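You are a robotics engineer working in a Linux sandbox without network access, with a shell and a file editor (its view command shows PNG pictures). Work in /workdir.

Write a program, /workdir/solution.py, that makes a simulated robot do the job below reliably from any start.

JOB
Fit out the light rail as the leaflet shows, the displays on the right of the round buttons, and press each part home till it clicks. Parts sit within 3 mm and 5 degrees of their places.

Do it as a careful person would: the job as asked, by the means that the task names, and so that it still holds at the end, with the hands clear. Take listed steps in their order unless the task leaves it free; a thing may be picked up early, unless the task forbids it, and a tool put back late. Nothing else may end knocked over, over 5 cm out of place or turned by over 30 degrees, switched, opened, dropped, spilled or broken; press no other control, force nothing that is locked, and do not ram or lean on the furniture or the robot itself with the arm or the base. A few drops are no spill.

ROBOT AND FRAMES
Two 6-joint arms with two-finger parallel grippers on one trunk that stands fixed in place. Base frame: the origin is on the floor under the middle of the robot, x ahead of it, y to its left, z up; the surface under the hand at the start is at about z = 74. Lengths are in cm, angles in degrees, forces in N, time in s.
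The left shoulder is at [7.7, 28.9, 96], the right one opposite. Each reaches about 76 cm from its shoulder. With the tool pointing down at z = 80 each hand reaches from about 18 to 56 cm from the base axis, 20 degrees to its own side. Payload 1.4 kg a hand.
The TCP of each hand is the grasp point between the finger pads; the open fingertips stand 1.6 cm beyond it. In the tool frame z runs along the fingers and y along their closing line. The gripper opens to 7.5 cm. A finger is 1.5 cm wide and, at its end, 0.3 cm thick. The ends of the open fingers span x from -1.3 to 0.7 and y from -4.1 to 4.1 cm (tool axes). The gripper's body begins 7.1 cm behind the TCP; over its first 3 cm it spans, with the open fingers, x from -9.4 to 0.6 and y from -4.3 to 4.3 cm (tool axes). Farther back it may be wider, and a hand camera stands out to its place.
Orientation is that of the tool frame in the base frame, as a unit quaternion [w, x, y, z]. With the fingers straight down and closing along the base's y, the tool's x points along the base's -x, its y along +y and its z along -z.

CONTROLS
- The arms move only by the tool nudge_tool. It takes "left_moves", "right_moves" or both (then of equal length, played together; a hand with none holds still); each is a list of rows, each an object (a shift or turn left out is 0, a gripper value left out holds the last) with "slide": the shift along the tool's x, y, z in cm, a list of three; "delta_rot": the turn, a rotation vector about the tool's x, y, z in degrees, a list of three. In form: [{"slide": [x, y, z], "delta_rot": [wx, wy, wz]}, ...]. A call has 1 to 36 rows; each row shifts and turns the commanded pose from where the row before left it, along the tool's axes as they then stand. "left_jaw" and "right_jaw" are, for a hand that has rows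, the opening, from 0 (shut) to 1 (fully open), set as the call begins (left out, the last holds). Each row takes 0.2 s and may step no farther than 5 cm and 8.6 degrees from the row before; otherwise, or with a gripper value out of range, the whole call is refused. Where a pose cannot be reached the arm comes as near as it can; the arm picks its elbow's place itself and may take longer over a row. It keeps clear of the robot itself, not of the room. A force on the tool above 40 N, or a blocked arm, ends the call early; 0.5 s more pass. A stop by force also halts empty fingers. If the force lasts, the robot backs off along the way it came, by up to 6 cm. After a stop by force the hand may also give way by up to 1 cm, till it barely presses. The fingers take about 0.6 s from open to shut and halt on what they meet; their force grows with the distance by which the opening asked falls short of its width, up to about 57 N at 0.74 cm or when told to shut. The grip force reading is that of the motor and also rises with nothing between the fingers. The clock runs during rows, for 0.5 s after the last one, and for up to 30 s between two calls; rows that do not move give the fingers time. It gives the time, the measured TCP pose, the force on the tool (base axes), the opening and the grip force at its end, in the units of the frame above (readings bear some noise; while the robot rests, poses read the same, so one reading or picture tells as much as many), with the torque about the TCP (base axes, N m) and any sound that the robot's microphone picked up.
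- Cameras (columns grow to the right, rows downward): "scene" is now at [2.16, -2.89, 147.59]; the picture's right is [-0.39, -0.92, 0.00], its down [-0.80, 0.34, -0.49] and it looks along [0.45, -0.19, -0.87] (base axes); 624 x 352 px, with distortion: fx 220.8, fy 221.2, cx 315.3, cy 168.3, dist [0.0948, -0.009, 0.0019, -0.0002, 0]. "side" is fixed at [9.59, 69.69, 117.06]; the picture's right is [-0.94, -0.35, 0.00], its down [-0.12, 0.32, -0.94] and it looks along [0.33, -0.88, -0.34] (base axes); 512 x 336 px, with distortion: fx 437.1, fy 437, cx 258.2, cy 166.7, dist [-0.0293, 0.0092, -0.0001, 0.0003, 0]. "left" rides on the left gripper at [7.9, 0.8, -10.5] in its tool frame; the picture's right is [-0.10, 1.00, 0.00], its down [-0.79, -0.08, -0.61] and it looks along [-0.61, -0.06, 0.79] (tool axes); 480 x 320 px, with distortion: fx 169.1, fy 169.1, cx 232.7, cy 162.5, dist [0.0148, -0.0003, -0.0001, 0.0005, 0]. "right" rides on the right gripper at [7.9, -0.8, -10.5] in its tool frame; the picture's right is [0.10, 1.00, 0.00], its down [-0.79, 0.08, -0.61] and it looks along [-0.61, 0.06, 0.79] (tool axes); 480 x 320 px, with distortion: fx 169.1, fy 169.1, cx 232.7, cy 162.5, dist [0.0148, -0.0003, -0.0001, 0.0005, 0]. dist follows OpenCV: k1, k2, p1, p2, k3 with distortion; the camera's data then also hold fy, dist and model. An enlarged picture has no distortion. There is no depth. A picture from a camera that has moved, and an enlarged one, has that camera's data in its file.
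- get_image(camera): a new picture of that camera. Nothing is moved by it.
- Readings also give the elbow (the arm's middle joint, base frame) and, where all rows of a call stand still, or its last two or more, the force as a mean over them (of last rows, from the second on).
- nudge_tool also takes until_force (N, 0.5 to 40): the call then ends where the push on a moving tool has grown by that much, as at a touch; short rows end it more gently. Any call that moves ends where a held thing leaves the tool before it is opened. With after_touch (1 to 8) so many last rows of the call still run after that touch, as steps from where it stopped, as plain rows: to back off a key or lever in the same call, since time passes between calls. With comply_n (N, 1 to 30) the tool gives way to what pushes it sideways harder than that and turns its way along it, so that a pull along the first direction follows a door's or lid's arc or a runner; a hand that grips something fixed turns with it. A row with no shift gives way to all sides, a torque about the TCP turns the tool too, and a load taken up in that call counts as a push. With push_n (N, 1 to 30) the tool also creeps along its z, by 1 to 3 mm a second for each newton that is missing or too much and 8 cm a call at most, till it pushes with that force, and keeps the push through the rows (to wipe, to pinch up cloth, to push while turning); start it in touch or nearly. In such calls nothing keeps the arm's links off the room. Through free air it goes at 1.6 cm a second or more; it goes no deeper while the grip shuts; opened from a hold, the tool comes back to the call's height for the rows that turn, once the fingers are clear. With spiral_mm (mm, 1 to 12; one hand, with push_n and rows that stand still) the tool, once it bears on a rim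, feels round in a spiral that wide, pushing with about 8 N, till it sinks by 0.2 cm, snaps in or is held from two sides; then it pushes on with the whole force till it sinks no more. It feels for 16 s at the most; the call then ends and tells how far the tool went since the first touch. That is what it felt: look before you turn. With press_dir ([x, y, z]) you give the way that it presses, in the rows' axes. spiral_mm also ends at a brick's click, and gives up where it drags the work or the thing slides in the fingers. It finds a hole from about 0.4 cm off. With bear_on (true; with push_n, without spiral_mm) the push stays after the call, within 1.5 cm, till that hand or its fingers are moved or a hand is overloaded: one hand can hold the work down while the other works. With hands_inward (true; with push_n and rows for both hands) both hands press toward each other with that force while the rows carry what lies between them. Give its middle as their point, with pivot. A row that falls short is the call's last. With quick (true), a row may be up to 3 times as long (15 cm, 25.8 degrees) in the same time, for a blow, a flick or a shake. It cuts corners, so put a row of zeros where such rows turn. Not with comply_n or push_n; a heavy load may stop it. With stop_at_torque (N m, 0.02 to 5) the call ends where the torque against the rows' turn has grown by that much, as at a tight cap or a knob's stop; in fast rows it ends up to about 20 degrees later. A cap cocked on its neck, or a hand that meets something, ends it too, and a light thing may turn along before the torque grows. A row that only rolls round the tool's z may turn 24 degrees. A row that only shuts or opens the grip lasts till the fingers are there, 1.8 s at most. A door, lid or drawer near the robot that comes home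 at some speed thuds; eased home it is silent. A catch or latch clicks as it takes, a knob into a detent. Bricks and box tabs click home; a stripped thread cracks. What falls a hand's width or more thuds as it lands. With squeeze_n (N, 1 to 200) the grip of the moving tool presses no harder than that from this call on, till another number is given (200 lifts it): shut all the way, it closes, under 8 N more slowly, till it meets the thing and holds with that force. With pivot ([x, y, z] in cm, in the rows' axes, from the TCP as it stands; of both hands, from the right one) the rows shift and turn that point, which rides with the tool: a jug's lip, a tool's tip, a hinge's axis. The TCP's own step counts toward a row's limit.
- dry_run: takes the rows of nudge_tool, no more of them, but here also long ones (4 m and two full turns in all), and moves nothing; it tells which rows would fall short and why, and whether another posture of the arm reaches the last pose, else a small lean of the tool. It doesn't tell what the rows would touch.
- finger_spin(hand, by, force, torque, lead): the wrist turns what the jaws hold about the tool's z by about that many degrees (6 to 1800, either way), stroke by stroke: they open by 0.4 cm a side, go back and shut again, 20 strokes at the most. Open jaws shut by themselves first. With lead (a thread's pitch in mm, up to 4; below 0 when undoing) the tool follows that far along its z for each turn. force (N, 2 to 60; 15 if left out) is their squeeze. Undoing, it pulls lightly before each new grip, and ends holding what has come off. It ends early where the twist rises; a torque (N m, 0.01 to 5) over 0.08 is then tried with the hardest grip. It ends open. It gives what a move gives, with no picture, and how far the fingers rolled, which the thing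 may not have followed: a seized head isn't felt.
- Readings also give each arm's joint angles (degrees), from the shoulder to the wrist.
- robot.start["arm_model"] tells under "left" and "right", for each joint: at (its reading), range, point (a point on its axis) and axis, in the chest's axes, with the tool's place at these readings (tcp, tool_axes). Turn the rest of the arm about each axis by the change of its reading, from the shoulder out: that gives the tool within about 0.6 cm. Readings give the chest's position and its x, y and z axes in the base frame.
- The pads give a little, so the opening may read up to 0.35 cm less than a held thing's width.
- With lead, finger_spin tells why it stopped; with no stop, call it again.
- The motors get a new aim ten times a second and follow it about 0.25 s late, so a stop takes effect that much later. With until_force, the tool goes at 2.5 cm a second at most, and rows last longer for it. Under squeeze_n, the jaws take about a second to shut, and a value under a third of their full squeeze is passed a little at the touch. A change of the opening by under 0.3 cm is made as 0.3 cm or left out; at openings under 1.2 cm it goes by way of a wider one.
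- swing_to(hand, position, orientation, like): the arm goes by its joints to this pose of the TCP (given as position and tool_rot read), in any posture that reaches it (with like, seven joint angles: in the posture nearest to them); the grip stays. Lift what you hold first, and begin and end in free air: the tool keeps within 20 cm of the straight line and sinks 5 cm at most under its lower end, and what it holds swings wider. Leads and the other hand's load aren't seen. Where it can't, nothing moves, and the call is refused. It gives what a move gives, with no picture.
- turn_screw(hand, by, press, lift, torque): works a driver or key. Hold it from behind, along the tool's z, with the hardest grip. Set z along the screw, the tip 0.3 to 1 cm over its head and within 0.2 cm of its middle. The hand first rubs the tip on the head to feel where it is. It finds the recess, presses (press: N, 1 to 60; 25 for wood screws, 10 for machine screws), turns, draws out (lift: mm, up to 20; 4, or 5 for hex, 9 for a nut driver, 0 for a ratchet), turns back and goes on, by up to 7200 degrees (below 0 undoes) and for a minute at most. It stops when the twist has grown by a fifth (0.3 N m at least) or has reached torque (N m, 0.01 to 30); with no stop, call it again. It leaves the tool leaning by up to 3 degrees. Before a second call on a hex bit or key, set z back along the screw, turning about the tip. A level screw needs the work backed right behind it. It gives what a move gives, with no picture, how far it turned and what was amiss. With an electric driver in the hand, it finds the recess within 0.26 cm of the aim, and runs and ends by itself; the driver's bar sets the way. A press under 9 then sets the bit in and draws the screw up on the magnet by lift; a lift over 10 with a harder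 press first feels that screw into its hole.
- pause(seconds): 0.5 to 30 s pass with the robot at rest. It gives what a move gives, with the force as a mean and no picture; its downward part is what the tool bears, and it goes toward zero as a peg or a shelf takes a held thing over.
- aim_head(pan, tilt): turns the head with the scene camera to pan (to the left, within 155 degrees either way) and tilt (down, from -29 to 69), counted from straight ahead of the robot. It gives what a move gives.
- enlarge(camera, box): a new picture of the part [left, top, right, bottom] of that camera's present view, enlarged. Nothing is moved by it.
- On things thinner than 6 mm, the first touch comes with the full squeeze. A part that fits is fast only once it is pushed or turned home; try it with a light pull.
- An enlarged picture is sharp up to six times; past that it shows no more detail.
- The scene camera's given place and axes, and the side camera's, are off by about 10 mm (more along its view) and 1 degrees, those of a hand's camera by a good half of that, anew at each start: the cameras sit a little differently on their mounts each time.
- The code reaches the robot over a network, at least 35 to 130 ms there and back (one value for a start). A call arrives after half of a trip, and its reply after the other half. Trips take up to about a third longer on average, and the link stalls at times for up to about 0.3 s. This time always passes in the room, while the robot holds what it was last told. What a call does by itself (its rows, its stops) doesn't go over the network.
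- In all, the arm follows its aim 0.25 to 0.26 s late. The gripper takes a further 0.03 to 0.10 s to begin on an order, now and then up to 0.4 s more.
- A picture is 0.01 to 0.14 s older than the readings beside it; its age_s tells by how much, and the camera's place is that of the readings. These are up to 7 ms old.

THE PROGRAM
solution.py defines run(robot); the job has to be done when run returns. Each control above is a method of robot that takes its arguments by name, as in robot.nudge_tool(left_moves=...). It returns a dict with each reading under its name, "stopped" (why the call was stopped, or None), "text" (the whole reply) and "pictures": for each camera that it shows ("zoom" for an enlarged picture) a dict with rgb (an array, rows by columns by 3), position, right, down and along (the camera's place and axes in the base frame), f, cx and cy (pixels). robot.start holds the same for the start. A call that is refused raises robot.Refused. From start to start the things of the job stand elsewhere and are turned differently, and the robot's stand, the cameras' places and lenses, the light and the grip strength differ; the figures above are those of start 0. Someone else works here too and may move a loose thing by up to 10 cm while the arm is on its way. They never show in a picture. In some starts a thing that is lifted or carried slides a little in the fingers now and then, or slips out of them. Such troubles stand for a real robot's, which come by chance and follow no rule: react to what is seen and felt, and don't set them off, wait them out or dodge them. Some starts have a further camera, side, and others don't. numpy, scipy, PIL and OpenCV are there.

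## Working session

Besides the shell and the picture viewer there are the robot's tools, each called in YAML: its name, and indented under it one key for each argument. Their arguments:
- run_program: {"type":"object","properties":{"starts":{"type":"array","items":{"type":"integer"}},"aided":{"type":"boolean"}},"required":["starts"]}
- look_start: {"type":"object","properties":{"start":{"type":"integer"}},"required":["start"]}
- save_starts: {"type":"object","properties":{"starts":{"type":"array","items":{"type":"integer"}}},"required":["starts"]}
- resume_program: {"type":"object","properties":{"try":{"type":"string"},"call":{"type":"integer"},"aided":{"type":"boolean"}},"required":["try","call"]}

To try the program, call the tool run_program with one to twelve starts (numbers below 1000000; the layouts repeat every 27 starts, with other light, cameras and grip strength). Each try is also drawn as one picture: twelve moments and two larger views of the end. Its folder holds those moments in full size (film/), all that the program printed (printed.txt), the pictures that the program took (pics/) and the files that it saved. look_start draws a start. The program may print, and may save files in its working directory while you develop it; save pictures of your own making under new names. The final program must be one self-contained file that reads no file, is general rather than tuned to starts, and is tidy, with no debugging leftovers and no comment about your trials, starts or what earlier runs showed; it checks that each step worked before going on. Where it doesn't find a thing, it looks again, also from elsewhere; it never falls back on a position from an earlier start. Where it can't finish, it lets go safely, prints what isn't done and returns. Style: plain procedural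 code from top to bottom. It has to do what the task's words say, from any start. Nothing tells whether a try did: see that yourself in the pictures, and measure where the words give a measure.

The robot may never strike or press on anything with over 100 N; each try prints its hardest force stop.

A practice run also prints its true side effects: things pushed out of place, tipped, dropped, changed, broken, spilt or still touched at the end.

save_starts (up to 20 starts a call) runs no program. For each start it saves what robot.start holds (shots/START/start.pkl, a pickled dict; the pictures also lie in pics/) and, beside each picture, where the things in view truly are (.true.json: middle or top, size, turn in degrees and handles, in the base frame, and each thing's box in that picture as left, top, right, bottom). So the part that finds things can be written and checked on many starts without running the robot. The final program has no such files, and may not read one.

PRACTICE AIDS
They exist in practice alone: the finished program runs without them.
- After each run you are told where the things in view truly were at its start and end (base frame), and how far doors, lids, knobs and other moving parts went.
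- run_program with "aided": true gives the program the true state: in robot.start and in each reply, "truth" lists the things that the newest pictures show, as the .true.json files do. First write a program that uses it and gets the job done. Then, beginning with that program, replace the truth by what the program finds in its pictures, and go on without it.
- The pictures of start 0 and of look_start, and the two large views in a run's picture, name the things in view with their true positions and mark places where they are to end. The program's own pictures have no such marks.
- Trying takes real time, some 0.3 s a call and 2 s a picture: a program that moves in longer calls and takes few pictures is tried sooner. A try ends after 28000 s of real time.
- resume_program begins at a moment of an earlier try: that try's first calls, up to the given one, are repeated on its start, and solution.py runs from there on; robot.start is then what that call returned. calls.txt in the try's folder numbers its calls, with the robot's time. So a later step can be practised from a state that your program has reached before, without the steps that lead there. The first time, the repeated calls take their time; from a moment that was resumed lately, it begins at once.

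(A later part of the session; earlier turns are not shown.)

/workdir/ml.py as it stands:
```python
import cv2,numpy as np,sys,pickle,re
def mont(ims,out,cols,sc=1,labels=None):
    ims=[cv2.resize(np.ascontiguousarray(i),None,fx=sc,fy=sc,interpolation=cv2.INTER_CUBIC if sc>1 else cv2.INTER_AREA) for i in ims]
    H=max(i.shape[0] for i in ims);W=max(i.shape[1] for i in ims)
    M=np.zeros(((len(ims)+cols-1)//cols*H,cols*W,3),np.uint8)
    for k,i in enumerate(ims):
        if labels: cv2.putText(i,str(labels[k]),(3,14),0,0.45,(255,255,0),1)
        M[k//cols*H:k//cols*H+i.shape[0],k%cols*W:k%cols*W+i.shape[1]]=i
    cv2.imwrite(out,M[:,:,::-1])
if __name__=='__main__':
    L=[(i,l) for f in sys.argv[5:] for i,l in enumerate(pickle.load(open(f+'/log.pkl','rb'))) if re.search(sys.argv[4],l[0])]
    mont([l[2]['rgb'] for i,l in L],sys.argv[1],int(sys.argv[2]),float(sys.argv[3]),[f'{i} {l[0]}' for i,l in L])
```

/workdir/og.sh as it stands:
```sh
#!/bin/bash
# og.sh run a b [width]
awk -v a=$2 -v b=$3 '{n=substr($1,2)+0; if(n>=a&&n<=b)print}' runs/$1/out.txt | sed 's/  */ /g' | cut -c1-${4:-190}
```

```bash
cd /workdir && cat src/pd_job.py src/p5_find.py
```

```text
# ---------------------------------------------------------------- the job

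ROUNDS = 5
AWKWARD = 9.5
HEAD_AIMS = [(-5, 55), (-15, 60), (5, 50)]


def look_over(cell):
    """Park both hands, check the seats that are in doubt and survey the bench anew."""
    for hand in SIDES:
        park(cell, hand)
    view, finished = scene_views(cell)[1], not open_seats(cell)
    cell["upset"] = False
    for seat in cell["seats"]:
        in_doubt = seat["filled"] and (finished or seat["shaken"])
        if in_doubt and presence(cell, view, seat) < (-0.1 if seat["shape"]["colour"] in HUES else 0.18):
            trace("GONE", seat["shape"]["name"], presence(cell, view, seat))
            seat["filled"] = False
            cell["tumbled"].add(seat["shape"]["name"])
    survey(cell, view)
    trace("SURVEY", [(p["shape"]["name"], twist(p["pose"]).round().tolist()) for p in cell["loose"] if p["shape"]["name"] in cell["tumbled"]])


def perched_parts(cell):
    return [part for part in cell["loose"] if part.get("perched")]


def take_stock(cell):
    """Look the bench over, and take off whatever has fallen on the rail."""
    look_over(cell)
    for attempt in range(3):
        if perched_parts(cell):
            part = perched_parts(cell)[-(attempt // 2)]
            cell["tumbled"].add(part["shape"]["name"])
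            pluck(cell, part, attempt == 1)
            look_over(cell)


def search_by_hand(cell, shape):
    """Look over the bench with the hands' cameras for a part that the scene camera doesn't show."""
    cell["tumbled"].add(shape["name"])
    for y, x in product((-48, -28, -8, 16, 40), (68, 50, 32)):
        part = {"shape": shape, "pose": frame((x, y, TABLE + PLUG)), "seen by": []}
        if inspect(cell, nearest_hand((x, y)), part):
            cell["loose"].append(part)
            return


def carry(cell, plan, seat):
    """Carry out one leg of a plan. If the part slips away on it, cell["upset"] is set."""
    if take(cell, plan):
        if plan["final"] and fit_part(cell, plan, seat):
            trace("DONE", seat["shape"]["name"])
            return
        if holding(cell, plan) and set_down(cell, plan, plan["source" if plan["final"] else "target"]):
            return
    if "held" in plan:
        trace("LOST")
        let_go(cell, plan["hand"], plan["part"])
        cell["upset"] = True


def fill_seat(cell, seat, patient):
    """Bring a part to the seat and press it home. If patient, one that lies awkwardly is left for later."""
    shape, mishaps, misfits = seat["shape"], [], 0
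    for _ in range(12):
        if any(norm((part["pose"] - seat["pose"])[:2, 3]) < 7 for part in perched_parts(cell)):
            return
        plans = [plan_transfer(cell, part, seat["pose"]) for part in cell["loose"] if part["shape"] is shape and not part.get("perched")]
        plan = min(plans, key=lambda option: option["cost"], default=None)
        if plan is None or (patient and plan["cost"] > AWKWARD and shape["name"] not in cell["tumbled"]):
            return
        part, centre = plan["part"], middle(shape, plan["part"]["pose"])
        hand = plan["hand"] if np.isfinite(plan["cost"]) else nearest_hand(centre)
        stuck = sum(norm(centre - place) < 2.5 for place in mishaps)
        if stuck in (2, 4):
            (pluck if stuck == 2 else drag)(cell, part)
            cell["upset"] = True
        elif inspect(cell, hand, part, plan["source"] @ plan["grasp"]):
            plan = plan_transfer(cell, part, seat["pose"])
            trace(shape["name"], plan["hand"], plan["cost"], plan["final"], tilts(plan), plan["source"][:2, 3], plan["target"][:2, 3])
            if np.isinf(plan["cost"]):
                mishaps.append(centre)
                drag(cell, part)
            elif part["seen by"][:1] == [plan["hand"]]:
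                carry(cell, plan, seat)
                misfits += "seen" in plan and not cell["upset"]
        else:
            trace("UNSEEN", shape["name"])
            cell["upset"] = True
        if cell["upset"]:
            mishaps.append(centre)
            cell["tumbled"].add(shape["name"])
            take_stock(cell)
        if seat["filled"] or misfits == 2 or stuck > 4:
            return


def must_wait(cell, seat, patient):
    """The beacon needs the controller; a module would hem in a cover's open seat beside it."""
    near = [other["shape"] for other in open_seats(cell) if norm((other["pose"] - seat["pose"])[:2, 3]) < 5.5]
    if seat["shape"] is BEACON:
        return any(shape is CONTROLLER for shape in near)
    return patient and seat["shape"] is not COVER and any(shape is COVER for shape in near)


def prepare(cell):
    """Find the rail, the leaflet and the parts, and calibrate both hands. Returns what went wrong, or None."""
    for hand in SIDES:
        park(cell, hand)
    for pan, tilt in HEAD_AIMS:
        cell["robot"].aim_head(pan=pan, tilt=tilt)
        cell["scene error"] = np.eye(4)
        wide, sharp = scene_views(cell)
        modules = find_rail(cell, wide, sharp) and find_leaflet(cell, wide)
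        if modules:
            break
    else:
        return "the rail or the leaflet can't be made out"
    cell["seats"] = list_seats(cell, modules)
    survey(cell, sharp)
    for hand in SIDES:
        if not (calibrate(cell, hand, 0) or calibrate(cell, hand, 3)):
            return f"the {hand} hand's camera can't make out the rail"
        trace(True, cell[hand]["errors"])
    return None


def fit_out(cell):
    """Fill the seats round by round, till every part has clicked and is seen in its place."""
    for round_number in range(ROUNDS):
        for seat in cell["seats"]:
            if not seat["filled"] and not must_wait(cell, seat, round_number < ROUNDS - 2):
                if round_number and not any(part["shape"] is seat["shape"] for part in cell["loose"]):
                    search_by_hand(cell, seat["shape"])
                fill_seat(cell, seat, round_number == 0)
        if not open_seats(cell):
            for seat in cell["seats"]:
                if seat["shaken"] and seat["shape"] is not CONTROLLER:  # The controller is pressed through the beacon.
                    seat["shaken"] = False
                    press_home(cell, seat)
        take_stock(cell)
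        if not open_seats(cell):
            return None
    return "not every part could be found, reached and pressed home"


def run(robot):
    cell = new_cell(robot)
    try:
        trouble = prepare(cell) or fit_out(cell)
    except robot.Refused as refusal:
        trouble = f"the robot refused a call ({refusal})"
    for hand in SIDES:
        if cell[hand]["loaded"]:
            lower(cell, hand)
            let_go(cell, hand)
    trace("OPEN", trouble)
    if trouble:
        missing = ", ".join(seat["shape"]["name"] for seat in open_seats(cell)) if cell["seats"] else "all parts"
        print(f"Not done: {trouble}. Still to be fitted: {missing}.")
    else:
        print("Done: every part has clicked home on the rail.")


# ---------------------------------------------------------------- finding loose parts

PATCH_SCALE = 8


def stood(shape, tilt):
    """The pose of a part that is tilted about x and y and touches a level face under its middle."""
    pose = frame(degrees=(*tilt, 0))
    return frame((*-middle(shape, pose)[:2], -lowest(shape, pose))) @ pose


def resting_poses(shape):
    """The ways in which a part can rest on a level face at the origin, the usual one first."""
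    if shape["round"]:
        tilts = [(0, 90), (0, 0), (180, 0)]
    elif shape is COVER:
        tilts = [(0, 0), (180, 0), (90, 0), (0, 90), (46, 0), (0, 49)]
    else:
        tilts = [(0, 0), (180, 0), (90, 0), (-90, 0), (0, 90), (0, -90), (46, 0), (-46, 0)]
    return [stood(shape, tilt) for tilt in tilts]


def twins(shape, pose):
    """The poses that look the same as this one."""
    step = 15 if shape["round"] else 180 if shape is COVER else 360
    return np.array([pose @ frame(degrees=(0, 0, spin)) for spin in range(0, 360, step)])


def nearest_twin(shape, pose, other):
    spin = heading((inv(pose) @ other)[:, 0])
    return pose @ frame(degrees=(0, 0, spin if shape["round"] else 180 * round(spin / 180) if shape is COVER else 0))


def middle(shape, pose):
    return moved(pose, (shape["low"] + shape["high"]) / 2)


def lowest(shape, pose):
    return moved(pose, np.vstack([shape["body"], shape["plug"]]))[:, 2].min()


def without(view, things, margin=0.3):
    """The view with these things masked out."""
    height, width = view["hidden"].shape
    pixels = np.dstack(np.meshgrid(np.arange(1, width + 1, 3), np.arange(1, height + 1, 3)))
    far = view["pose"][:3, 3] + 300 * rays(view, pixels)
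    covered = np.zeros(pixels.shape[:2], bool)
    for shape, pose in things:
        covered |= behind(view, far, shape, pose, margin)
    return dict(view, hidden=view["hidden"] | covered.repeat(3, axis=0).repeat(3, axis=1)[:height, :width])


def patch(view, centre, radius):
    """The square around a point, resampled to PATCH_SCALE pixels a centimetre."""
    (column, row), depth = project(view, centre)
    zoom, half = PATCH_SCALE * max(depth, 3) / view["lens"][0, 0], round(PATCH_SCALE * radius)
    warp = np.array([[zoom, 0, half - zoom * column], [0, zoom, half - zoom * row], [0, 0, 1]])
    rgb = cv2.GaussianBlur(view["rgb"], (0, 0), 0.4 / zoom) if zoom < 0.5 else view["rgb"]
    size = (2 * half + 1, 2 * half + 1)
    return dict(view, lens=warp @ view["lens"], rgb=cv2.warpAffine(rgb, warp[:2], size),
                hidden=cv2.warpAffine(view["hidden"], warp[:2], size, flags=cv2.INTER_NEAREST, borderValue=1))


def sketch(view, shape, pose):
    """A picture of labels: 1 where the part's body is, 2 its upper face, 3 its button and 4 what is black."""
    labels = np.zeros(view["hidden"].shape, np.uint8)
    eye = moved(inv(pose), view["pose"][:3, 3])
    heights = shape["body"] @ pose[2, :3]
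    layers = [(shape["body"], 1), (shape["body"][heights > heights.max() - 0.3], 2)]
    layers.insert(2 * (eye[2] < 0), (shape["plug"], 4))
    if eye[2] > shape["high"][2] and len(shape["marks"]) == 2:
        layers += [(shape["marks"][0][0], 1 if shape is CONTROLLER else 3), (shape["marks"][1][0], 5)]
    for cloud, label in layers:
        paint(labels, project(view, moved(pose, cloud))[0], label)
    return labels


def edge_directions(image, faint):
    """Two maps that hold cosine and sine of twice each edge's direction, faded where it is faint."""
    across, down = (cv2.Sobel(image, cv2.CV_32F, *order, scale=0.125) for order in ((1, 0), (0, 1)))
    energy = (across ** 2 + down ** 2).sum(axis=2) + faint ** 2
    return [(across ** 2 - down ** 2).sum(axis=2) / energy, (2 * across * down).sum(axis=2) / energy]


def templates(labels):
    """What is compared with the maps of evidence: each label's area, and the edges."""
    faces = np.dstack([labels > 0, labels > 2]).astype(np.float32)
    edges = edge_directions(cv2.GaussianBlur(faces, (0, 0), 0.8), 0.2)
    return [np.float32(labels == label) for label in range(1, 6)] + [2.5 * edge for edge in edges]


def evidence(view, shape):
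    """For each label of sketch, how much each pixel speaks for (1) or against (-1) it; and the sharp edges."""
    rgb, seen = view["rgb"], view["hidden"] == 0
    mat = (likeness(rgb, "mat") > 0.5) & seen
    brightness = rgb[..., 1] / (np.percentile(rgb[..., 1][mat], 60) if mat.any() else 100)
    colour, dark = likeness(rgb, shape["colour"]), darkness(rgb)
    neutral = ramp(sum(chroma(rgb)), -0.21, -0.11) * (1 - dark)
    if shape["colour"] in HUES:
        neutral = neutral * (1 - colour)
        side = top = np.maximum(colour, 0.5 * dark)
    else:
        side = np.maximum(colour * ramp(brightness, *((0.2, 0.5) if shape is CONTROLLER else (1.8, 1.3))), 0.5 * dark)
        top = colour * (ramp(brightness, 0.8, 1.2) if shape is CONTROLLER else
                        ramp(brightness, 2.0, 1.6) * ramp(brightness, 0.15, 0.55))
    shares = [side, top, neutral * ramp(brightness, 0.7, 1.3), neutral * (0.45 + 0.55 * ramp(brightness, 1.0, 0.7)) + 0.6 * dark,
              0.3 + 0.7 * (neutral * ramp(brightness, 1.4, 0.8) + dark)]
    sharp = np.log(rgb + 15) - cv2.GaussianBlur(np.log(rgb + 15), (0, 0), 2.5) * 0.8
    return [np.float32(layer * seen) for layer in [2 * share - 1 for share in shares] + edge_directions(sharp, 0.06)]


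def match_part(view, shape, centre, radius, rests):
    """The resting poses within radius of centre that fit the picture best, each with its score and quality."""
    near = patch(view, centre, radius + 5)
    maps, pixel, border = evidence(near, shape), project(near, centre)[0], round(PATCH_SCALE * radius)
    results = []
    for way, rest in enumerate(rests):
        height = TABLE + middle(shape, rest)[2]
        spot = on_level(near, pixel, height)
        for yaw in range(0, 1 if shape["round"] and abs(rest[2, 2]) > 0.9 else 360, 12):
            pose = frame((*spot[:2], TABLE), (0, 0, yaw)) @ rest
            labels = sketch(near, shape, pose)[border:-border, border:-border]
            scores = sum(cv2.matchTemplate(*pair, cv2.TM_CCORR) for pair in zip(maps, templates(labels)))
            _, score, _, corner = cv2.minMaxLoc(scores)
            shift = on_level(near, pixel + corner - border, height) - spot
            results.append((score * (0.85 if way else 1), frame(shift) @ pose))
    best = []
    for score, pose in sorted(results, key=lambda result: -result[0]):
        if len(best) == 5 or score <= 0 or (best and score < 0.7 * best[0]["score"]):
            break
        if all(norm(twist(inv(other["pose"]) @ nearest_twin(shape, pose, other["pose"]))[3:]) > 30 for other in best):
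            labels = sketch(near, shape, pose)
            around = (cv2.dilate(labels, np.ones((9, 9), np.uint8)) > 0) & (labels == 0)
            seen = max(((labels > 0) & (near["hidden"] == 0)).sum(), (labels > 0).sum() / 2)
            inside = sum(maps[label - 1][labels == label].sum() for label in range(1, 6)) / seen
            best.append({"score": score, "pose": pose, "quality": inside - (maps[1][around] > 0.3).mean()})
    return best


def locate_part(view, shape, centre, radius, others, slack, tumbled):
    """Pose and edge agreement of a resting part near centre, or None.

    slack allows for an error in the camera's height; a tumbled part may rest on any of its faces.
    """
    masked, rests = without(patch(view, centre, radius + 7), others), resting_poses(shape)[:None if tumbled else 1]
    found = match_part(masked, shape, centre, radius, rests)
    if found and norm(middle(shape, found[0]["pose"]) - centre) > 0.07 * norm(view["pose"][:3, 3] - centre):
        found = match_part(masked, shape, middle(shape, found[0]["pose"]), 1, rests)
    spread = np.array([0.5, 0.5, slack, 1.5 * slack, 1.5 * slack, 8])
    for match in found:
        rough = middle(shape, match["pose"])
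        fit = fit_edges([view], [(shape, match["pose"])], frame(rough), spread, (0.7, 0.4, 0.25, 0.15), others)
        match.update(pose=fit["motion"] @ match["pose"], share=fit["share"], score=match["score"] * (0.2 + fit["share"]))
        if shape is COVER:  # Its dim outline tells its distance no better than the table's height does.
            seen = middle(shape, match["pose"])
            match["pose"][:3, 3] += 0.7 * (on_level(view, project(view, seen)[0], rough[2]) - seen)
    found = [match for match in found if match["quality"] > 0.15 and match["share"] > 0.4]
    return max(found, key=lambda match: match["score"], default=None)


def find_parts(view, shape, others, area, tumbled):
    """All loose parts of this shape in the masked area of a picture, the clearest first."""
    mask = (cv2.blur(likeness(view["rgb"], shape["colour"]), (3, 3)) > 0.5) & area
    count, _, stats, centres = cv2.connectedComponentsWithStats(np.uint8(mask))
    found = []
    for label in range(1, count):
        centre = on_level(view, centres[label], TABLE + 1.7)
        size = stats[label, cv2.CC_STAT_AREA] * (project(view, centre)[1] / view["lens"][0, 0]) ** 2
        if (1.2 if shape["round"] else 2.5) < size < 70:
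            match = locate_part(view, shape, centre, 3, others, 0.02, tumbled)
            if match:
                found.append(match)
    distinct = []
    for match in sorted(found, key=lambda match: -match["quality"] - match["share"]):
        if all(norm(middle(shape, match["pose"]) - middle(shape, other["pose"])) > 2 for other in distinct):
            distinct.append(match)
    return distinct
```

```bash
cd /workdir && cat src/p2_shapes.py src/p4_fit.py; cat ld.py rp.py pv.py ua.py
```

```text
# ---------------------------------------------------------------- the rail and its parts
# A part's frame has its origin where the body meets the plug, z up and x toward the display.
# The rail's frame has its origin in the left hole at the top face, and x along the rail.

TABLE = 74.0
RAIL_HEIGHT = 2.4
RAIL_SPAN = 45.85
PLUG = 0.8
POCKETS = [(4.7, 4.96)] + [(11.15 + 4.95 * k, 1.95 if k % 2 else 5.55) for k in range(6)] + [(40.88, 5.61)]
RAIL = {
    "name": "rail", "low": np.array([-2.0, -2.29, -RAIL_HEIGHT]), "high": np.array([RAIL_SPAN + 2.0, 2.29, 0.0]),
    "marks": [(block((x - size / 2, -1.39, 0), (x + size / 2, 1.39, 0)), ("dark", "grey")) for x, size in POCKETS]
             + [(lathe([(0.83, 0)], x), ("dark", "grey")) for x in (0, RAIL_SPAN)]}
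SOCKET = frame((-1.2, 0, 2.4))
LEAFLET = {"name": "leaflet", "low": np.array([-21.0, -1.0, 0]), "high": np.array([21.0, 1.5, 30.0])}
LEAFLET_STAND = {"name": "leaflet's stand", "low": np.array([-19.0, 6, 0]), "high": np.array([19.0, 19.5, 10])}
DECK = {"name": "robot's deck", "low": np.array([-30.0, -46, 80]), "high": np.array([17.5, 46, 90.5])}
LEAFLET_LEAN = frame(degrees=(-28, 0, 0))


def box_shape(name, colour, length, height, marks):
    low, high = np.array([-length / 2, -2.0, 0]), np.array([length / 2, 2.0, height])
    return {"name": name, "colour": colour, "round": False, "low": low, "high": high, "marks": marks,
            "body": block(low, high, 0.3), "plug": block((0.6 - length / 2, -1.3, -PLUG), (length / 2 - 0.6, 1.3, 0))}


def module_shape(colour):
    button, display = lathe([(1.03, 1.7), (1.03, 1.83)], -1.7), block((0.1, -0.6, 1.72), (2.7, 1.2, 1.72))
    return box_shape(colour + " module", colour, 6.6, 1.7, [(button, (None, colour)), (display, (None, colour))])


def round_shape(name, colour, profile, plug_profile):
    body = lathe(profile)
    return {"name": name, "colour": colour, "round": True, "low": body.min(axis=0), "high": body.max(axis=0),
            "marks": [], "body": body, "plug": lathe(plug_profile)}


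MODULES = [module_shape(colour) for colour in ("blue", "red", "yellow", "green")]
CONTROLLER = box_shape("zone controller", "white", 6.0, 2.4,
                       [(lathe([(1.02, 2.4)], -1.2), ("dark", "grey")),
                        (block((0.6, -1.3, 2.4), (2.6, 1.3, 2.4)), ("dark", "grey"))])
# A cover's glossy rim mirrors the mat, so it looks a little smaller than it is.
COVER_TOP = block((-1.39, -1.89, 1.31), (1.39, 1.89, 1.31))
COVER = box_shape("blank cover", "grey", 3.0, 1.4, [(COVER_TOP, ("grey", "dark"))])
COVER.update(body=np.vstack([COVER["body"][COVER["body"][:, 2] < 0.5] + [0, 0, 0.06], COVER_TOP]), plug=0.96 * COVER["plug"])
TERMINATOR = round_shape("end terminator", "purple", [(1.05, 0), (1.05, 2.1), (0.95, 2.2)],
                         [(0.73, 0), (0.73, -0.7), (0.63, -0.8)])
BEACON = round_shape("beacon", "orange", [(1.55, 0), (1.55, 2.55), (1.3, 3.25), (0.65, 3.6)],
                     [(0.92, 0), (0.92, -0.6), (0.82, -0.7)])


# ---------------------------------------------------------------- fitting shapes to pictures

def curve_normals(view, points, tangents, outward):
    """Normals in the picture of a curve in space, signed like the outward direction."""
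    pixels = project(view, points)[0]
    normals = (project(view, points + 0.01 * tangents)[0] - pixels) @ QUARTER_TURN
    normals /= norm(normals, axis=1, keepdims=True) + 1e-12
    return normals * np.sign(((project(view, points + 0.01 * outward)[0] - pixels) * normals).sum(axis=1))[:, None]


def shape_edges(view, shape, pose):
    """The shape's edges that face the camera, each as points, normals and kind."""
    eye = moved(inv(pose), view["pose"][:3, 3])
    axes = pose[:3, :3].T
    edges = []
    for cloud, kind in shape["marks"]:
        if eye[2] - cloud[0, 2] > 0.2 * norm(eye - cloud.mean(axis=0)):
            points, normals = outline(view, moved(pose, cloud))
            side_height = ((project(view, points - axes[2])[0] - project(view, points)[0]) * normals).sum(axis=1)
            keep = (side_height > 4) | (cloud is not COVER_TOP)
            edges.append((points[keep], normals[keep], kind))
    if shape is RAIL:
        for side in (-1, 1):
            points = moved(pose, [(x, side * shape["high"][1], 0) for x in np.arange(0, RAIL_SPAN, 0.5)])
            edges.append((points, curve_normals(view, points, axes[0], side * axes[1]), ("white", None)))
        return edges
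    body, plug = moved(pose, shape["body"]), moved(pose, shape["plug"])
    for cloud, other, colour in ((body, plug, shape["colour"]), (plug, body, "black")):
        points, normals = outline(view, cloud)
        covered = np.zeros_like(view["hidden"])
        if (colour == "black") == (eye[2] > 0):
            paint(covered, project(view, other)[0], grow=3)
        keep = in_sight({"hidden": covered}, project(view, points)[0])
        edges.append((points[keep], normals[keep], (colour, None)))
    return edges


def behind(view, points, shape, pose, margin=0.15):
    """Which points the thing's bounding box hides from the camera."""
    eye = moved(inv(pose), view["pose"][:3, 3])
    ways = moved(inv(pose), points) - eye + 1e-9
    first, second = (shape["low"] - [margin, margin, 0] - eye) / ways, (shape["high"] + margin - eye) / ways
    enter, leave = np.minimum(first, second).max(axis=-1), np.maximum(first, second).min(axis=-1)
    return (enter < leave) & (enter < 1) & (leave > 0)


def match_edges(view, things, blockers, reach):
    """Points on the things' visible edges, each with normal, matching pixel, strength, light, noise and search span."""
    found = []
    for index, (shape, pose) in enumerate(things):
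        others = [thing for thing in things[:index] + things[index + 1:] if thing[0] is not RAIL]
        for points, normals, kind in shape_edges(view, shape, pose):
            pixels, depth = project(view, points)
            keep = in_sight(view, pixels) & (depth > 2)
            for other in others + list(blockers):
                if keep.any():
                    keep &= ~behind(view, points, *other)
            if keep.any():
                scale = view["lens"][0, 0] / depth[keep]
                span = max(2, round(reach * np.median(scale)))
                offsets, strength, lit = find_edges(view, pixels[keep], normals[keep], kind, span)
                found.append(np.c_[points[keep], normals[keep], pixels[keep] + offsets[:, None] * normals[keep],
                                   strength, lit, np.hypot(0.4, 0.025 * scale), np.full(len(scale), span)])
    return np.vstack(found) if found else np.zeros((0, 11))


def edge_misses(view, matches, motion):
    """How far, in pixels along its normal, each moved model point lies from its match."""
    return ((project(view, moved(motion, matches[:, :3]))[0] - matches[:, 5:7]) * matches[:, 3:5]).sum(axis=1)


def fit_edges(views, things, pivot, spread, reaches, blockers=(), start=None):
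    """Move the things together until their edges lie on the pictures' edges.

    spread says how far they are expected to shift and turn about the pivot frame; reaches are the
    search distances in cm, round by round. Returns the motion, the share and number of edge points
    that agree with it, and the information that the pictures give about its twist.
    """
    def motion(six):
        return pivot @ untwist(six) @ inv(pivot)

    six = np.zeros(6) if start is None else twist(inv(pivot) @ start @ pivot)
    prior = np.diag(1 / np.square(spread))
    for reach in reaches:
        before = motion(six)
        matches = [match_edges(view, [(shape, before @ pose) for shape, pose in things], blockers, reach) for view in views]
        strength, lit, noise, span = np.vstack(matches)[:, 7:].T

        def misses(guess):
            return np.concatenate([edge_misses(*pair, motion(guess) @ inv(before)) for pair in zip(views, matches)])

        slopes = np.array([misses(six + 0.01 * way) - misses(six) for way in np.eye(6)]).T / 0.01
        for softness in (0.6, 0.4, 0.25, 0.15, 0.15):
            miss = misses(six)
            weight = strength / (1 + (miss / np.maximum(softness * span, noise)) ** 2) ** 2 / (4 * noise ** 2)
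            information = slopes.T @ (slopes * weight[:, None])
            six = six - np.linalg.solve(information + prior, slopes.T @ (weight * miss) + prior @ six)
    agree = (np.abs(misses(six)) < 2.5 * noise) & (strength > 0.3)
    against = np.where(lit, 1, 0.2)[~agree].sum()
    return {"motion": motion(six), "share": agree.sum() / (agree.sum() + against + 1), "count": agree.sum(),
            "information": information}


def search_bright(view, shine, probes, weights, pivot, spread, tries):
    """Random search for the motion that puts probes of positive weight where a map is bright and the others off it."""
    shine = np.where(view["hidden"], 0, shine).astype(np.float32)
    shine[[0, -1]] = shine[:, [0, -1]] = 0
    chance = np.random.default_rng(0)
    local = moved(inv(pivot), probes)
    best = np.zeros((1, 6))
    for width, count in ((1, tries), (0.3, 2000), (0.12, 2000), (0.05, 2000), (0.02, 2000), (0.01, 1000)):
        sixes = best[chance.integers(len(best), size=count)] + width * chance.normal(size=(count, 6)) * spread
        sixes, scores = np.vstack([best, sixes]), []
        for some in np.array_split(sixes, len(sixes) // 2000 + 1):
            points = moved(pivot, local @ turn(some[:, 3:]).transpose(0, 2, 1) + some[:, None, :3])
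            scores.append(sample(shine, project(view, points)[0]) @ weights)
        scores = np.concatenate(scores) * np.exp(-0.004 * np.square(sixes / spread).sum(axis=1))
        best = sixes[np.argsort(-scores)[:25]]
    return pivot @ untwist(best[0]) @ inv(pivot)


def search_rail(view, guess, pivot, spread, tries):
    """The motion that lays the empty rail's bright top and dark pockets on the picture."""
    grid = np.array([(x, y, 0.0) for x in np.arange(-4.1, RAIL_SPAN + 4.3, 0.7) for y in (-3.2, -1.8, 0, 1.8, 3.2)])
    sunk = np.zeros(len(grid), bool)
    for x, size in POCKETS + [(0, 1.6), (RAIL_SPAN, 1.6)]:
        sunk |= (np.abs(grid[:, 0] - x) < size / 2) & (grid[:, 1] == 0)
    weights = np.where(np.abs(grid[:, 1]) > 3, -1.0, np.where(sunk, -1.0, np.where(grid[:, 1] == 0, 3.0, 1.0)))
    beyond = np.abs(grid[:, 0] - RAIL_SPAN / 2) > RAIL_SPAN / 2 + 1.6
    weights[beyond] = np.where(grid[beyond, 1] == 0, 0, -2)
    shine = cv2.GaussianBlur(view["rgb"][..., 2] * likeness(view["rgb"], "grey"), (0, 0), 1.0)
    return search_bright(view, shine - 0.3 * np.percentile(shine, 99.5), moved(guess, grid), weights, pivot, spread, tries)


import pickle,glob,sys,time,json
for f in ['dev/hdr.py']+sorted(glob.glob('src/p*.py')): exec(compile(open(f).read(),f,'exec'))
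from ml import mont
np.set_printoptions(precision=3,suppress=True,linewidth=170)
def rpose(r,h):
    T=frame(r[h+'_position']); T[:3,:3]=Rotation.from_quat(np.roll(r[h+'_tool_rot'],-1)).as_matrix(); return T
def draw(v,things,gain=1.3,blockers=(),reach=.15):
    im=np.clip(v['rgb']*gain,0,255).astype(np.uint8).copy()
    cs,_=cv2.findContours(v['hidden'],cv2.RETR_LIST,cv2.CHAIN_APPROX_SIMPLE); cv2.drawContours(im,cs,-1,(255,128,0),1)
    m=match_edges(v,things,blockers,reach)
    if len(m):
        e=edge_misses(v,m,np.eye(4)); u=project(v,m[:,:3])[0]
        for p,ee,s,n in zip(u,e,m[:,7],m[:,9]): cv2.circle(im,tuple(np.round(p).astype(int)),1,(255,0,255) if s<.3 else (0,255,255) if abs(ee)<2.5*n else (255,0,0),-1)
    return im
def trace(*a): print(*[f"{x:.2f}" if isinstance(x,(float,np.floating)) else x for x in a])
class Replay:
    class Refused(Exception): pass
    def __init__(s,d):
        s.start,s.L=pickle.load(open(d+'/log.pkl','rb')); s.i=0
    def __getattr__(s,n):
        def f(**k):
            e=s.L[s.i]; assert e[0]==n,(s.i,e[0],n); s.i+=1; return e[2]
        return f
def things(x):
    t=x.get('truth'); return t['things'] if isinstance(t,dict) else t
def u8(v,g=1.2): return np.clip(v['rgb']*g,0,255).astype(np.uint8).copy()
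ALL=MODULES+[BEACON,TERMINATOR,TERMINATOR,CONTROLLER,COVER,COVER,COVER]
def tname(sh): return 'light module' if 'module' in sh['name'] else sh['name']
def compare(cell,T):
    out=[];P=[]
    for p in cell['loose']:
        sh=p['shape'];c=moved(p['pose'],(sh['low']+sh['high']-[0,0,PLUG])/2)
        t=min([t for t in T if t['name']==tname(sh)],key=lambda t:norm(c-t['centre']))
        dy=wrapped(heading(p['pose'][:3,2 if sh['round'] else 0])-t['yaw']); dy=wrapped(2*dy)/2 if sh is COVER else dy
        P.append((sh,c-t['centre'],dy,np.degrees(np.arccos(p['pose'][2,2].clip(-1,1)))-t['tilt'],p.get('match')))
    m=np.median([p[1] for p in P],0)
    for sh,e,dy,dt,ma in P:
        if norm(e-m)>1.5 or abs(dy)>10 or abs(dt)>10: out.append(f"{sh['name']} {(e-m).round(1)} yaw {dy:.0f} tilt {dt:.0f} q {ma['quality']:.2f} s {ma['share']:.2f}")
    return len(P),m.round(1),out
BY={s['name']:s for s in ALL}
def snaps(d):
    L=pickle.load(open(d+'/log.pkl','rb'))[1]; S=pickle.load(open(d+'/snap.pkl','rb'))
    # rigid motion true base -> my world, from the first snapshot's loose parts
    T=things(next(e[2] for e in L if e[0]=='get_image')); A=[];B=[]
    for n,p in S[0]['loose']:
        sh=BY[n]; c=centre_of(sh,p); t=min([t for t in T if t['name']==tname(sh)],key=lambda t:norm(c-t['centre']))
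        if not sh['round'] and norm(c-t['centre'])<4: A.append(t['centre'][:2]); B.append(c[:2])
    A=np.array(A)@[1,1j];B=np.array(B)@[1,1j]; a=np.angle(((B-B.mean())*np.conj(A-A.mean())).sum()); t=B.mean()-A.mean()*np.exp(1j*a)
    W=frame((t.real,t.imag,0),(0,0,np.degrees(a)))
    for s in S:
        x=L[s['i']-1][2]; s['picture']=list(x['pictures'].values())[0]; s['truth']=things(x) or []; s['W']=W; s['wide']='dist' in s['picture']
        s['shape']=BY[s['name']]; s['fixed']=[(RAIL,s['rail'])]+[(BY[n],p) for n,p in s['fitted']]
        s['others']=s['fixed']+[(DECK,np.eye(4)),(LEAFLET,s['leaflet'])]+[(BY[n],p) for n,p in s['loose']]; s['d']=d.split('/')[-1]
    return S,L
def centre_of(sh,p): return moved(p,(sh['low']+sh['high']-[0,0,PLUG])/2)
def sview(s):
    v=make_view(s['picture'],s['pose'],s['gains']); hide_hand(v,s['tool'],s['jaw']); return v
def true_of(s,c):
    T=[t for t in s['truth'] if t['name']==tname(s['shape'])]
    return min(T,key=lambda t:norm(moved(s['W'],t['centre'])-c)) if T else None
def dirs(a): return sorted(sum([glob.glob('runs/'+x) for x in a],[]))
def crop(im,v,c,h=110):
    u=np.round(project(v,c)[0]).astype(int); im=cv2.copyMakeBorder(im,h,h,h,h,0); u=np.clip(u,0,[479,319]); return im[u[1]:u[1]+2*h,u[0]:u[0]+2*h].copy()
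def true_rail(L):
    T=next(things(e[2]) for e in L[::-1] if isinstance(e[2],dict) and things(e[2]) and any(t['name']=='zone controller' for t in things(e[2])))
    c=[t for t in T if t['name']=='zone controller'][0]['centre']; return frame((round(c[0]),round(c[1]+4.65-.42)+.42,76.4),(0,0,-90))
def true_view(s,R):
    """view in the TRUE base frame, from the rail"""
    v=sview(s); hp=s['tool']@frame((0,0,1))
    f=fit_edges([v],s['fixed'],hp,np.array([1,1,1,2,2,2.]),(.6,.3,.15,.1,.1),[({'low':np.array([-3,-3,-2.]),'high':np.array([3,3,2.])},hp)])
    M=R@inv(s['rail'])@inv(f['motion']); return dict(v,pose=M@v['pose']),M,f
def true_pose(t,sh):
    return frame(t['centre'],(0,0,t['yaw']))@frame(-(sh['low']+sh['high']-[0,0,PLUG])/2)
import re
def sub(p,a,b):
    p='/workdir/'+p; s=open(p).read(); assert s.count(a)==1,(p,a,s.count(a)); open(p,'w').write(s.replace(a,b))
def fn(p,name,new):
    """replace a whole top-level function"""
    p='/workdir/'+p; s=open(p).read(); i=s.index('def '+name+'('); m=re.search(r'\n\n\n',s[i:]); j=i+m.end() if m else len(s)
    open(p,'w').write(s[:i]+(new.strip('\n')+'\n\n\n' if new.strip() else '')+s[j:])
# usage: pv.py rundir cols scale idx...   (idx = 1-based call numbers or ranges a-b; only pictures are shown)
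import pickle,sys,cv2,numpy as np
from ml import mont
ims=[];L=None
cols,sc=int(sys.argv[1]),float(sys.argv[2])
for a in sys.argv[3:]:
    if '_' in a: L=pickle.load(open('runs/'+a+'/log.pkl','rb'))[1]; continue
    lo,hi=(map(int,a.split('-')) if '-' in a else (int(a),int(a)))
    for i in range(lo,hi+1):
        n,k,x=L[i-1]
        if n in('get_image','enlarge'):
            im=list(x['pictures'].values())[0]['rgb'].copy(); im=cv2.resize(im,(480,320)); cv2.putText(im,str(i),(5,25),0,.9,(255,255,0),2); ims.append(im)
mont(ims,'v/a.png',cols,sc)
exec(open("ld.py").read()); old=locate_part
exec(open('src/p5_find.py').read().replace('spread, (0.4, 0.25, 0.15), others','spread, (0.7,0.4,0.25,0.15), others'))
o=[]
for d in dirs(sys.argv[1:]):
    S,L=snaps(d)
    for s in S:
        if s['by'] in('seek','inspect') and not s['wide'] and s['i']<600:
            v=sview(s); c=middle(s['shape'],s['part']); a,b=(f(v,s['shape'],c,3,s['others'],.4,False) for f in (old,locate_part))
            if a and b:
                e=twist(inv(a['pose'])@nearest_twin(s['shape'],b['pose'],a['pose'])); o.append([a['share'],b['share']])
                if norm(e[:3])>.25 or norm(e[3:])>4: print(s['d'],s['i'],s['name'],e.round(1),np.round(o[-1],2))
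            elif a or b: print(s['d'],s['i'],s['name'],a and a['share'],b and b['share'])
print(len(o),np.mean(o,0))
```

```bash
cd /workdir && python pv.py 3 1 013_start22 239-242 332-335 && ./og.sh 013_start22 230 345 150 | head -70
```

```text
[232] held [ 0. 0. -0.01 -0. -0.04 -0. ] 0.76 41
[232] slid 0.15 [ 0.03 -0. -0.05 0.03 -0.53 -0.06] 0.89 47
[232] rail [-0.27 0.06 0.04 -0.25 -0.24 0.23] 0.99 287
[232] off [ 0.13 -0.03 1.25 -0.1 -0.15 -0.27]
[235] held [ 0.01 0. -0.01 -0. -0.05 0. ] 0.77 39
[235] rail [-0.28 0.08 0.05 -0.26 -0.22 0.27] 0.99 291
[235] off [ 0.07 0.03 1.11 -0.11 -0.19 0.02]
[236] SOUND snap
[236] pushed [-0. -0.01 0.05 -0.19 0.32 0.34] [-5.5, -2.7, 13.0] 385.5
[239] DONE blank cover
[242] seen [ 0.17 0.04 0.87 179.88 -0.2 -0.13] 0.80 0.70
[242] blank cover right 1.36 True [-15, -15] [ 38.44 -26.45] [ 43.45 -32.24]
[244] check [-0.14 0.05 -0.24 0.01 -0.03 -0.28] 0.86
[247] at [ 0.06 -0.06 0.05 0.17 0.04 0.01] [0.1, 0.0, 1.2]
[248] shut 2.90
[251] held [-0.04 -0.01 0.03 0. -0.17 -0. ] 0.81 25
[254] held [ 0. 0. 0. -0. 0.02 0.01] 0.87 33
[254] rail [-0.07 -0.08 0.01 -0.96 0.09 0.13] 0.95 606
[254] off [-0.02 -0.83 6.66 1.34 -0.69 -0.5 ]
[257] held [-0. 0. 0. -0. 0.02 0.01] 0.84 30
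[257] rail [-0.01 -0.05 0.02 -0.97 0.15 0.06] 0.93 525
[257] off [ 0.03 -0.2 2.18 -0.28 0.21 0.39]
[260] held [ 0. 0. 0. -0. 0.01 0.01] 0.75 23
[260] slid 0.15 [-0.01 0.01 0.02 -0.03 0.06 0.06] 0.75 23
[260] rail [-0.06 -0.06 0.05 -0.97 0.13 0.17] 0.90 482
[260] off [ 0.01 0. 1.26 -0.43 0.19 0.36]
[261] pushed [ 0.16 0.06 -0. -0.38 0.18 0.28] [-3.2, 0.5, 14.9] 414.7
[262] spiral [-0.26 -0.04 0.08 2.34 -1.49 1.01] [-0.4, -3.7, 8.0] 431.5 / [-0.15, 0.12, 0.02]
[265] held [-0. 0. -0. -0. 0.01 0.01] 0.87 33
[265] rail [-0.28 -0.12 0.02 -0.8 -0.08 0.11] 0.86 423
[265] off [-0.39 -0.32 0.11 1.3 -0.71 0.93]
[269] held [ 0. 0. 0. -0. 0.01 0.01] 0.80 29
[269] rail [ 0.01 -0.06 0.02 -1. -0.01 -0.03] 0.95 612
[269] off [-0.13 -0.82 6.67 1.33 0.34 -0.36]
[272] held [ 0.01 0. 0. -0. -0.02 0.01] 0.78 29
[272] rail [-0.03 -0.07 0.05 -1.01 0.01 -0. ] 0.93 527
[272] off [-0.04 -0.11 2.18 -0.29 0.17 0.07]
[275] held [-0.01 -0. 0. -0. 0. 0. ] 0.80 28
[275] rail [ 0.01 -0.06 0.03 -0.98 -0.01 -0.03] 0.92 493
[275] off [-0.05 0.03 1.3 -0.27 0.2 0.06]
[276] pushed [-0.01 0.07 0.04 -0.26 0.16 0.09] [-1.8, 0.7, 14.5] 441.4
[277] spiral [-0.28 0.15 0.2 3.96 -3.53 0.66] [2.0, -4.6, 8.3] 458.2 / [0.12, -0.03, 0.15]
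[280] held [ 0.07 0. 0.04 -0. -0.04 0. ] 0.49 19
[280] slid 0.15 [ 0.14 -0. 0.08 0.01 0.14 -0.02] 0.88 38
[280] rail [-0.34 -0.21 0.02 -0.73 0. 0.19] 0.86 429
[280] off [-0.51 -0.22 0.11 2.7 -2.18 0.25]
[283] held [-0.14 -0. -0.07 -0. -0.01 0. ] 0.70 21
[283] slid 0.15 [-0.15 -0. -0.06 -0. -0.07 0.01] 0.71 22
[285] lower 0.51 [0.1, -0.6, 1.2]
[285] down [-0.01 0.02 0.42 -0.02 0.18 -0.2 ] [0.1, -0.6, 1.2]
[290] seen [ 0. 0.06 0.02 0.03 -0.05 -3.36] 0.82 0.64
[290] blank cover right 1.68 True [-15, -15] [ 38.5 -26.45] [ 43.45 -32.24]
[292] check [-0.1 0.05 -0.26 -0.01 0. 0.83] 0.92
[295] at [ 0.02 -0.04 -0.11 0.17 -0.06 0.21] [0.5, 0.0, 0.9]
[296] shut 2.90
[299] held [-0.06 -0. 0.05 0.01 0.03 -0.02] 0.84 31
[301] DROP blank cover
[301] LOST
[311] STRAY blank cover [ 42.81 -33.23 77.5 ]
[311] SURVEY [('blank cover', [43.0, -33.0, 77.0, 0.0, 0.0, 0.0])]
[315] rail [ 0.04 0.01 0.07 -0.06 0.8 0.06] 0.94 480
[315] pluck [ 42.81 -33.23 77.5 ] [np.float64(3.7728848513141457), np.float64(0.3), np.float64(32.865250252561935)] [ 42.71 -33.21 78.3 -0. -0. -10. ]
[319] plucked 2.93
[321] lower 0.60 [-0.3, -0.2, 1.0]
[331] SURVEY [('blank cover', [30.0, -1.0, 75.0, 0.0, 0.0, 112.0])]
[335] seen [ 0.21 -0.72 -0.19 0. 0.08 -0.32] 0.55 0.87
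[335] blank cover right 0.00 True [0, 0] [30.74 -0.7 ] [ 43.45 -32.24]
[337] check [-0.05 0.02 -0.32 -0.02 0.01 0.53] 0.84
[340] at [ 0.04 0.1 -0.01 0.05 -0.13 -0.09] [-0.3, -1.5, 0.6]
[341] shut 3.89
```

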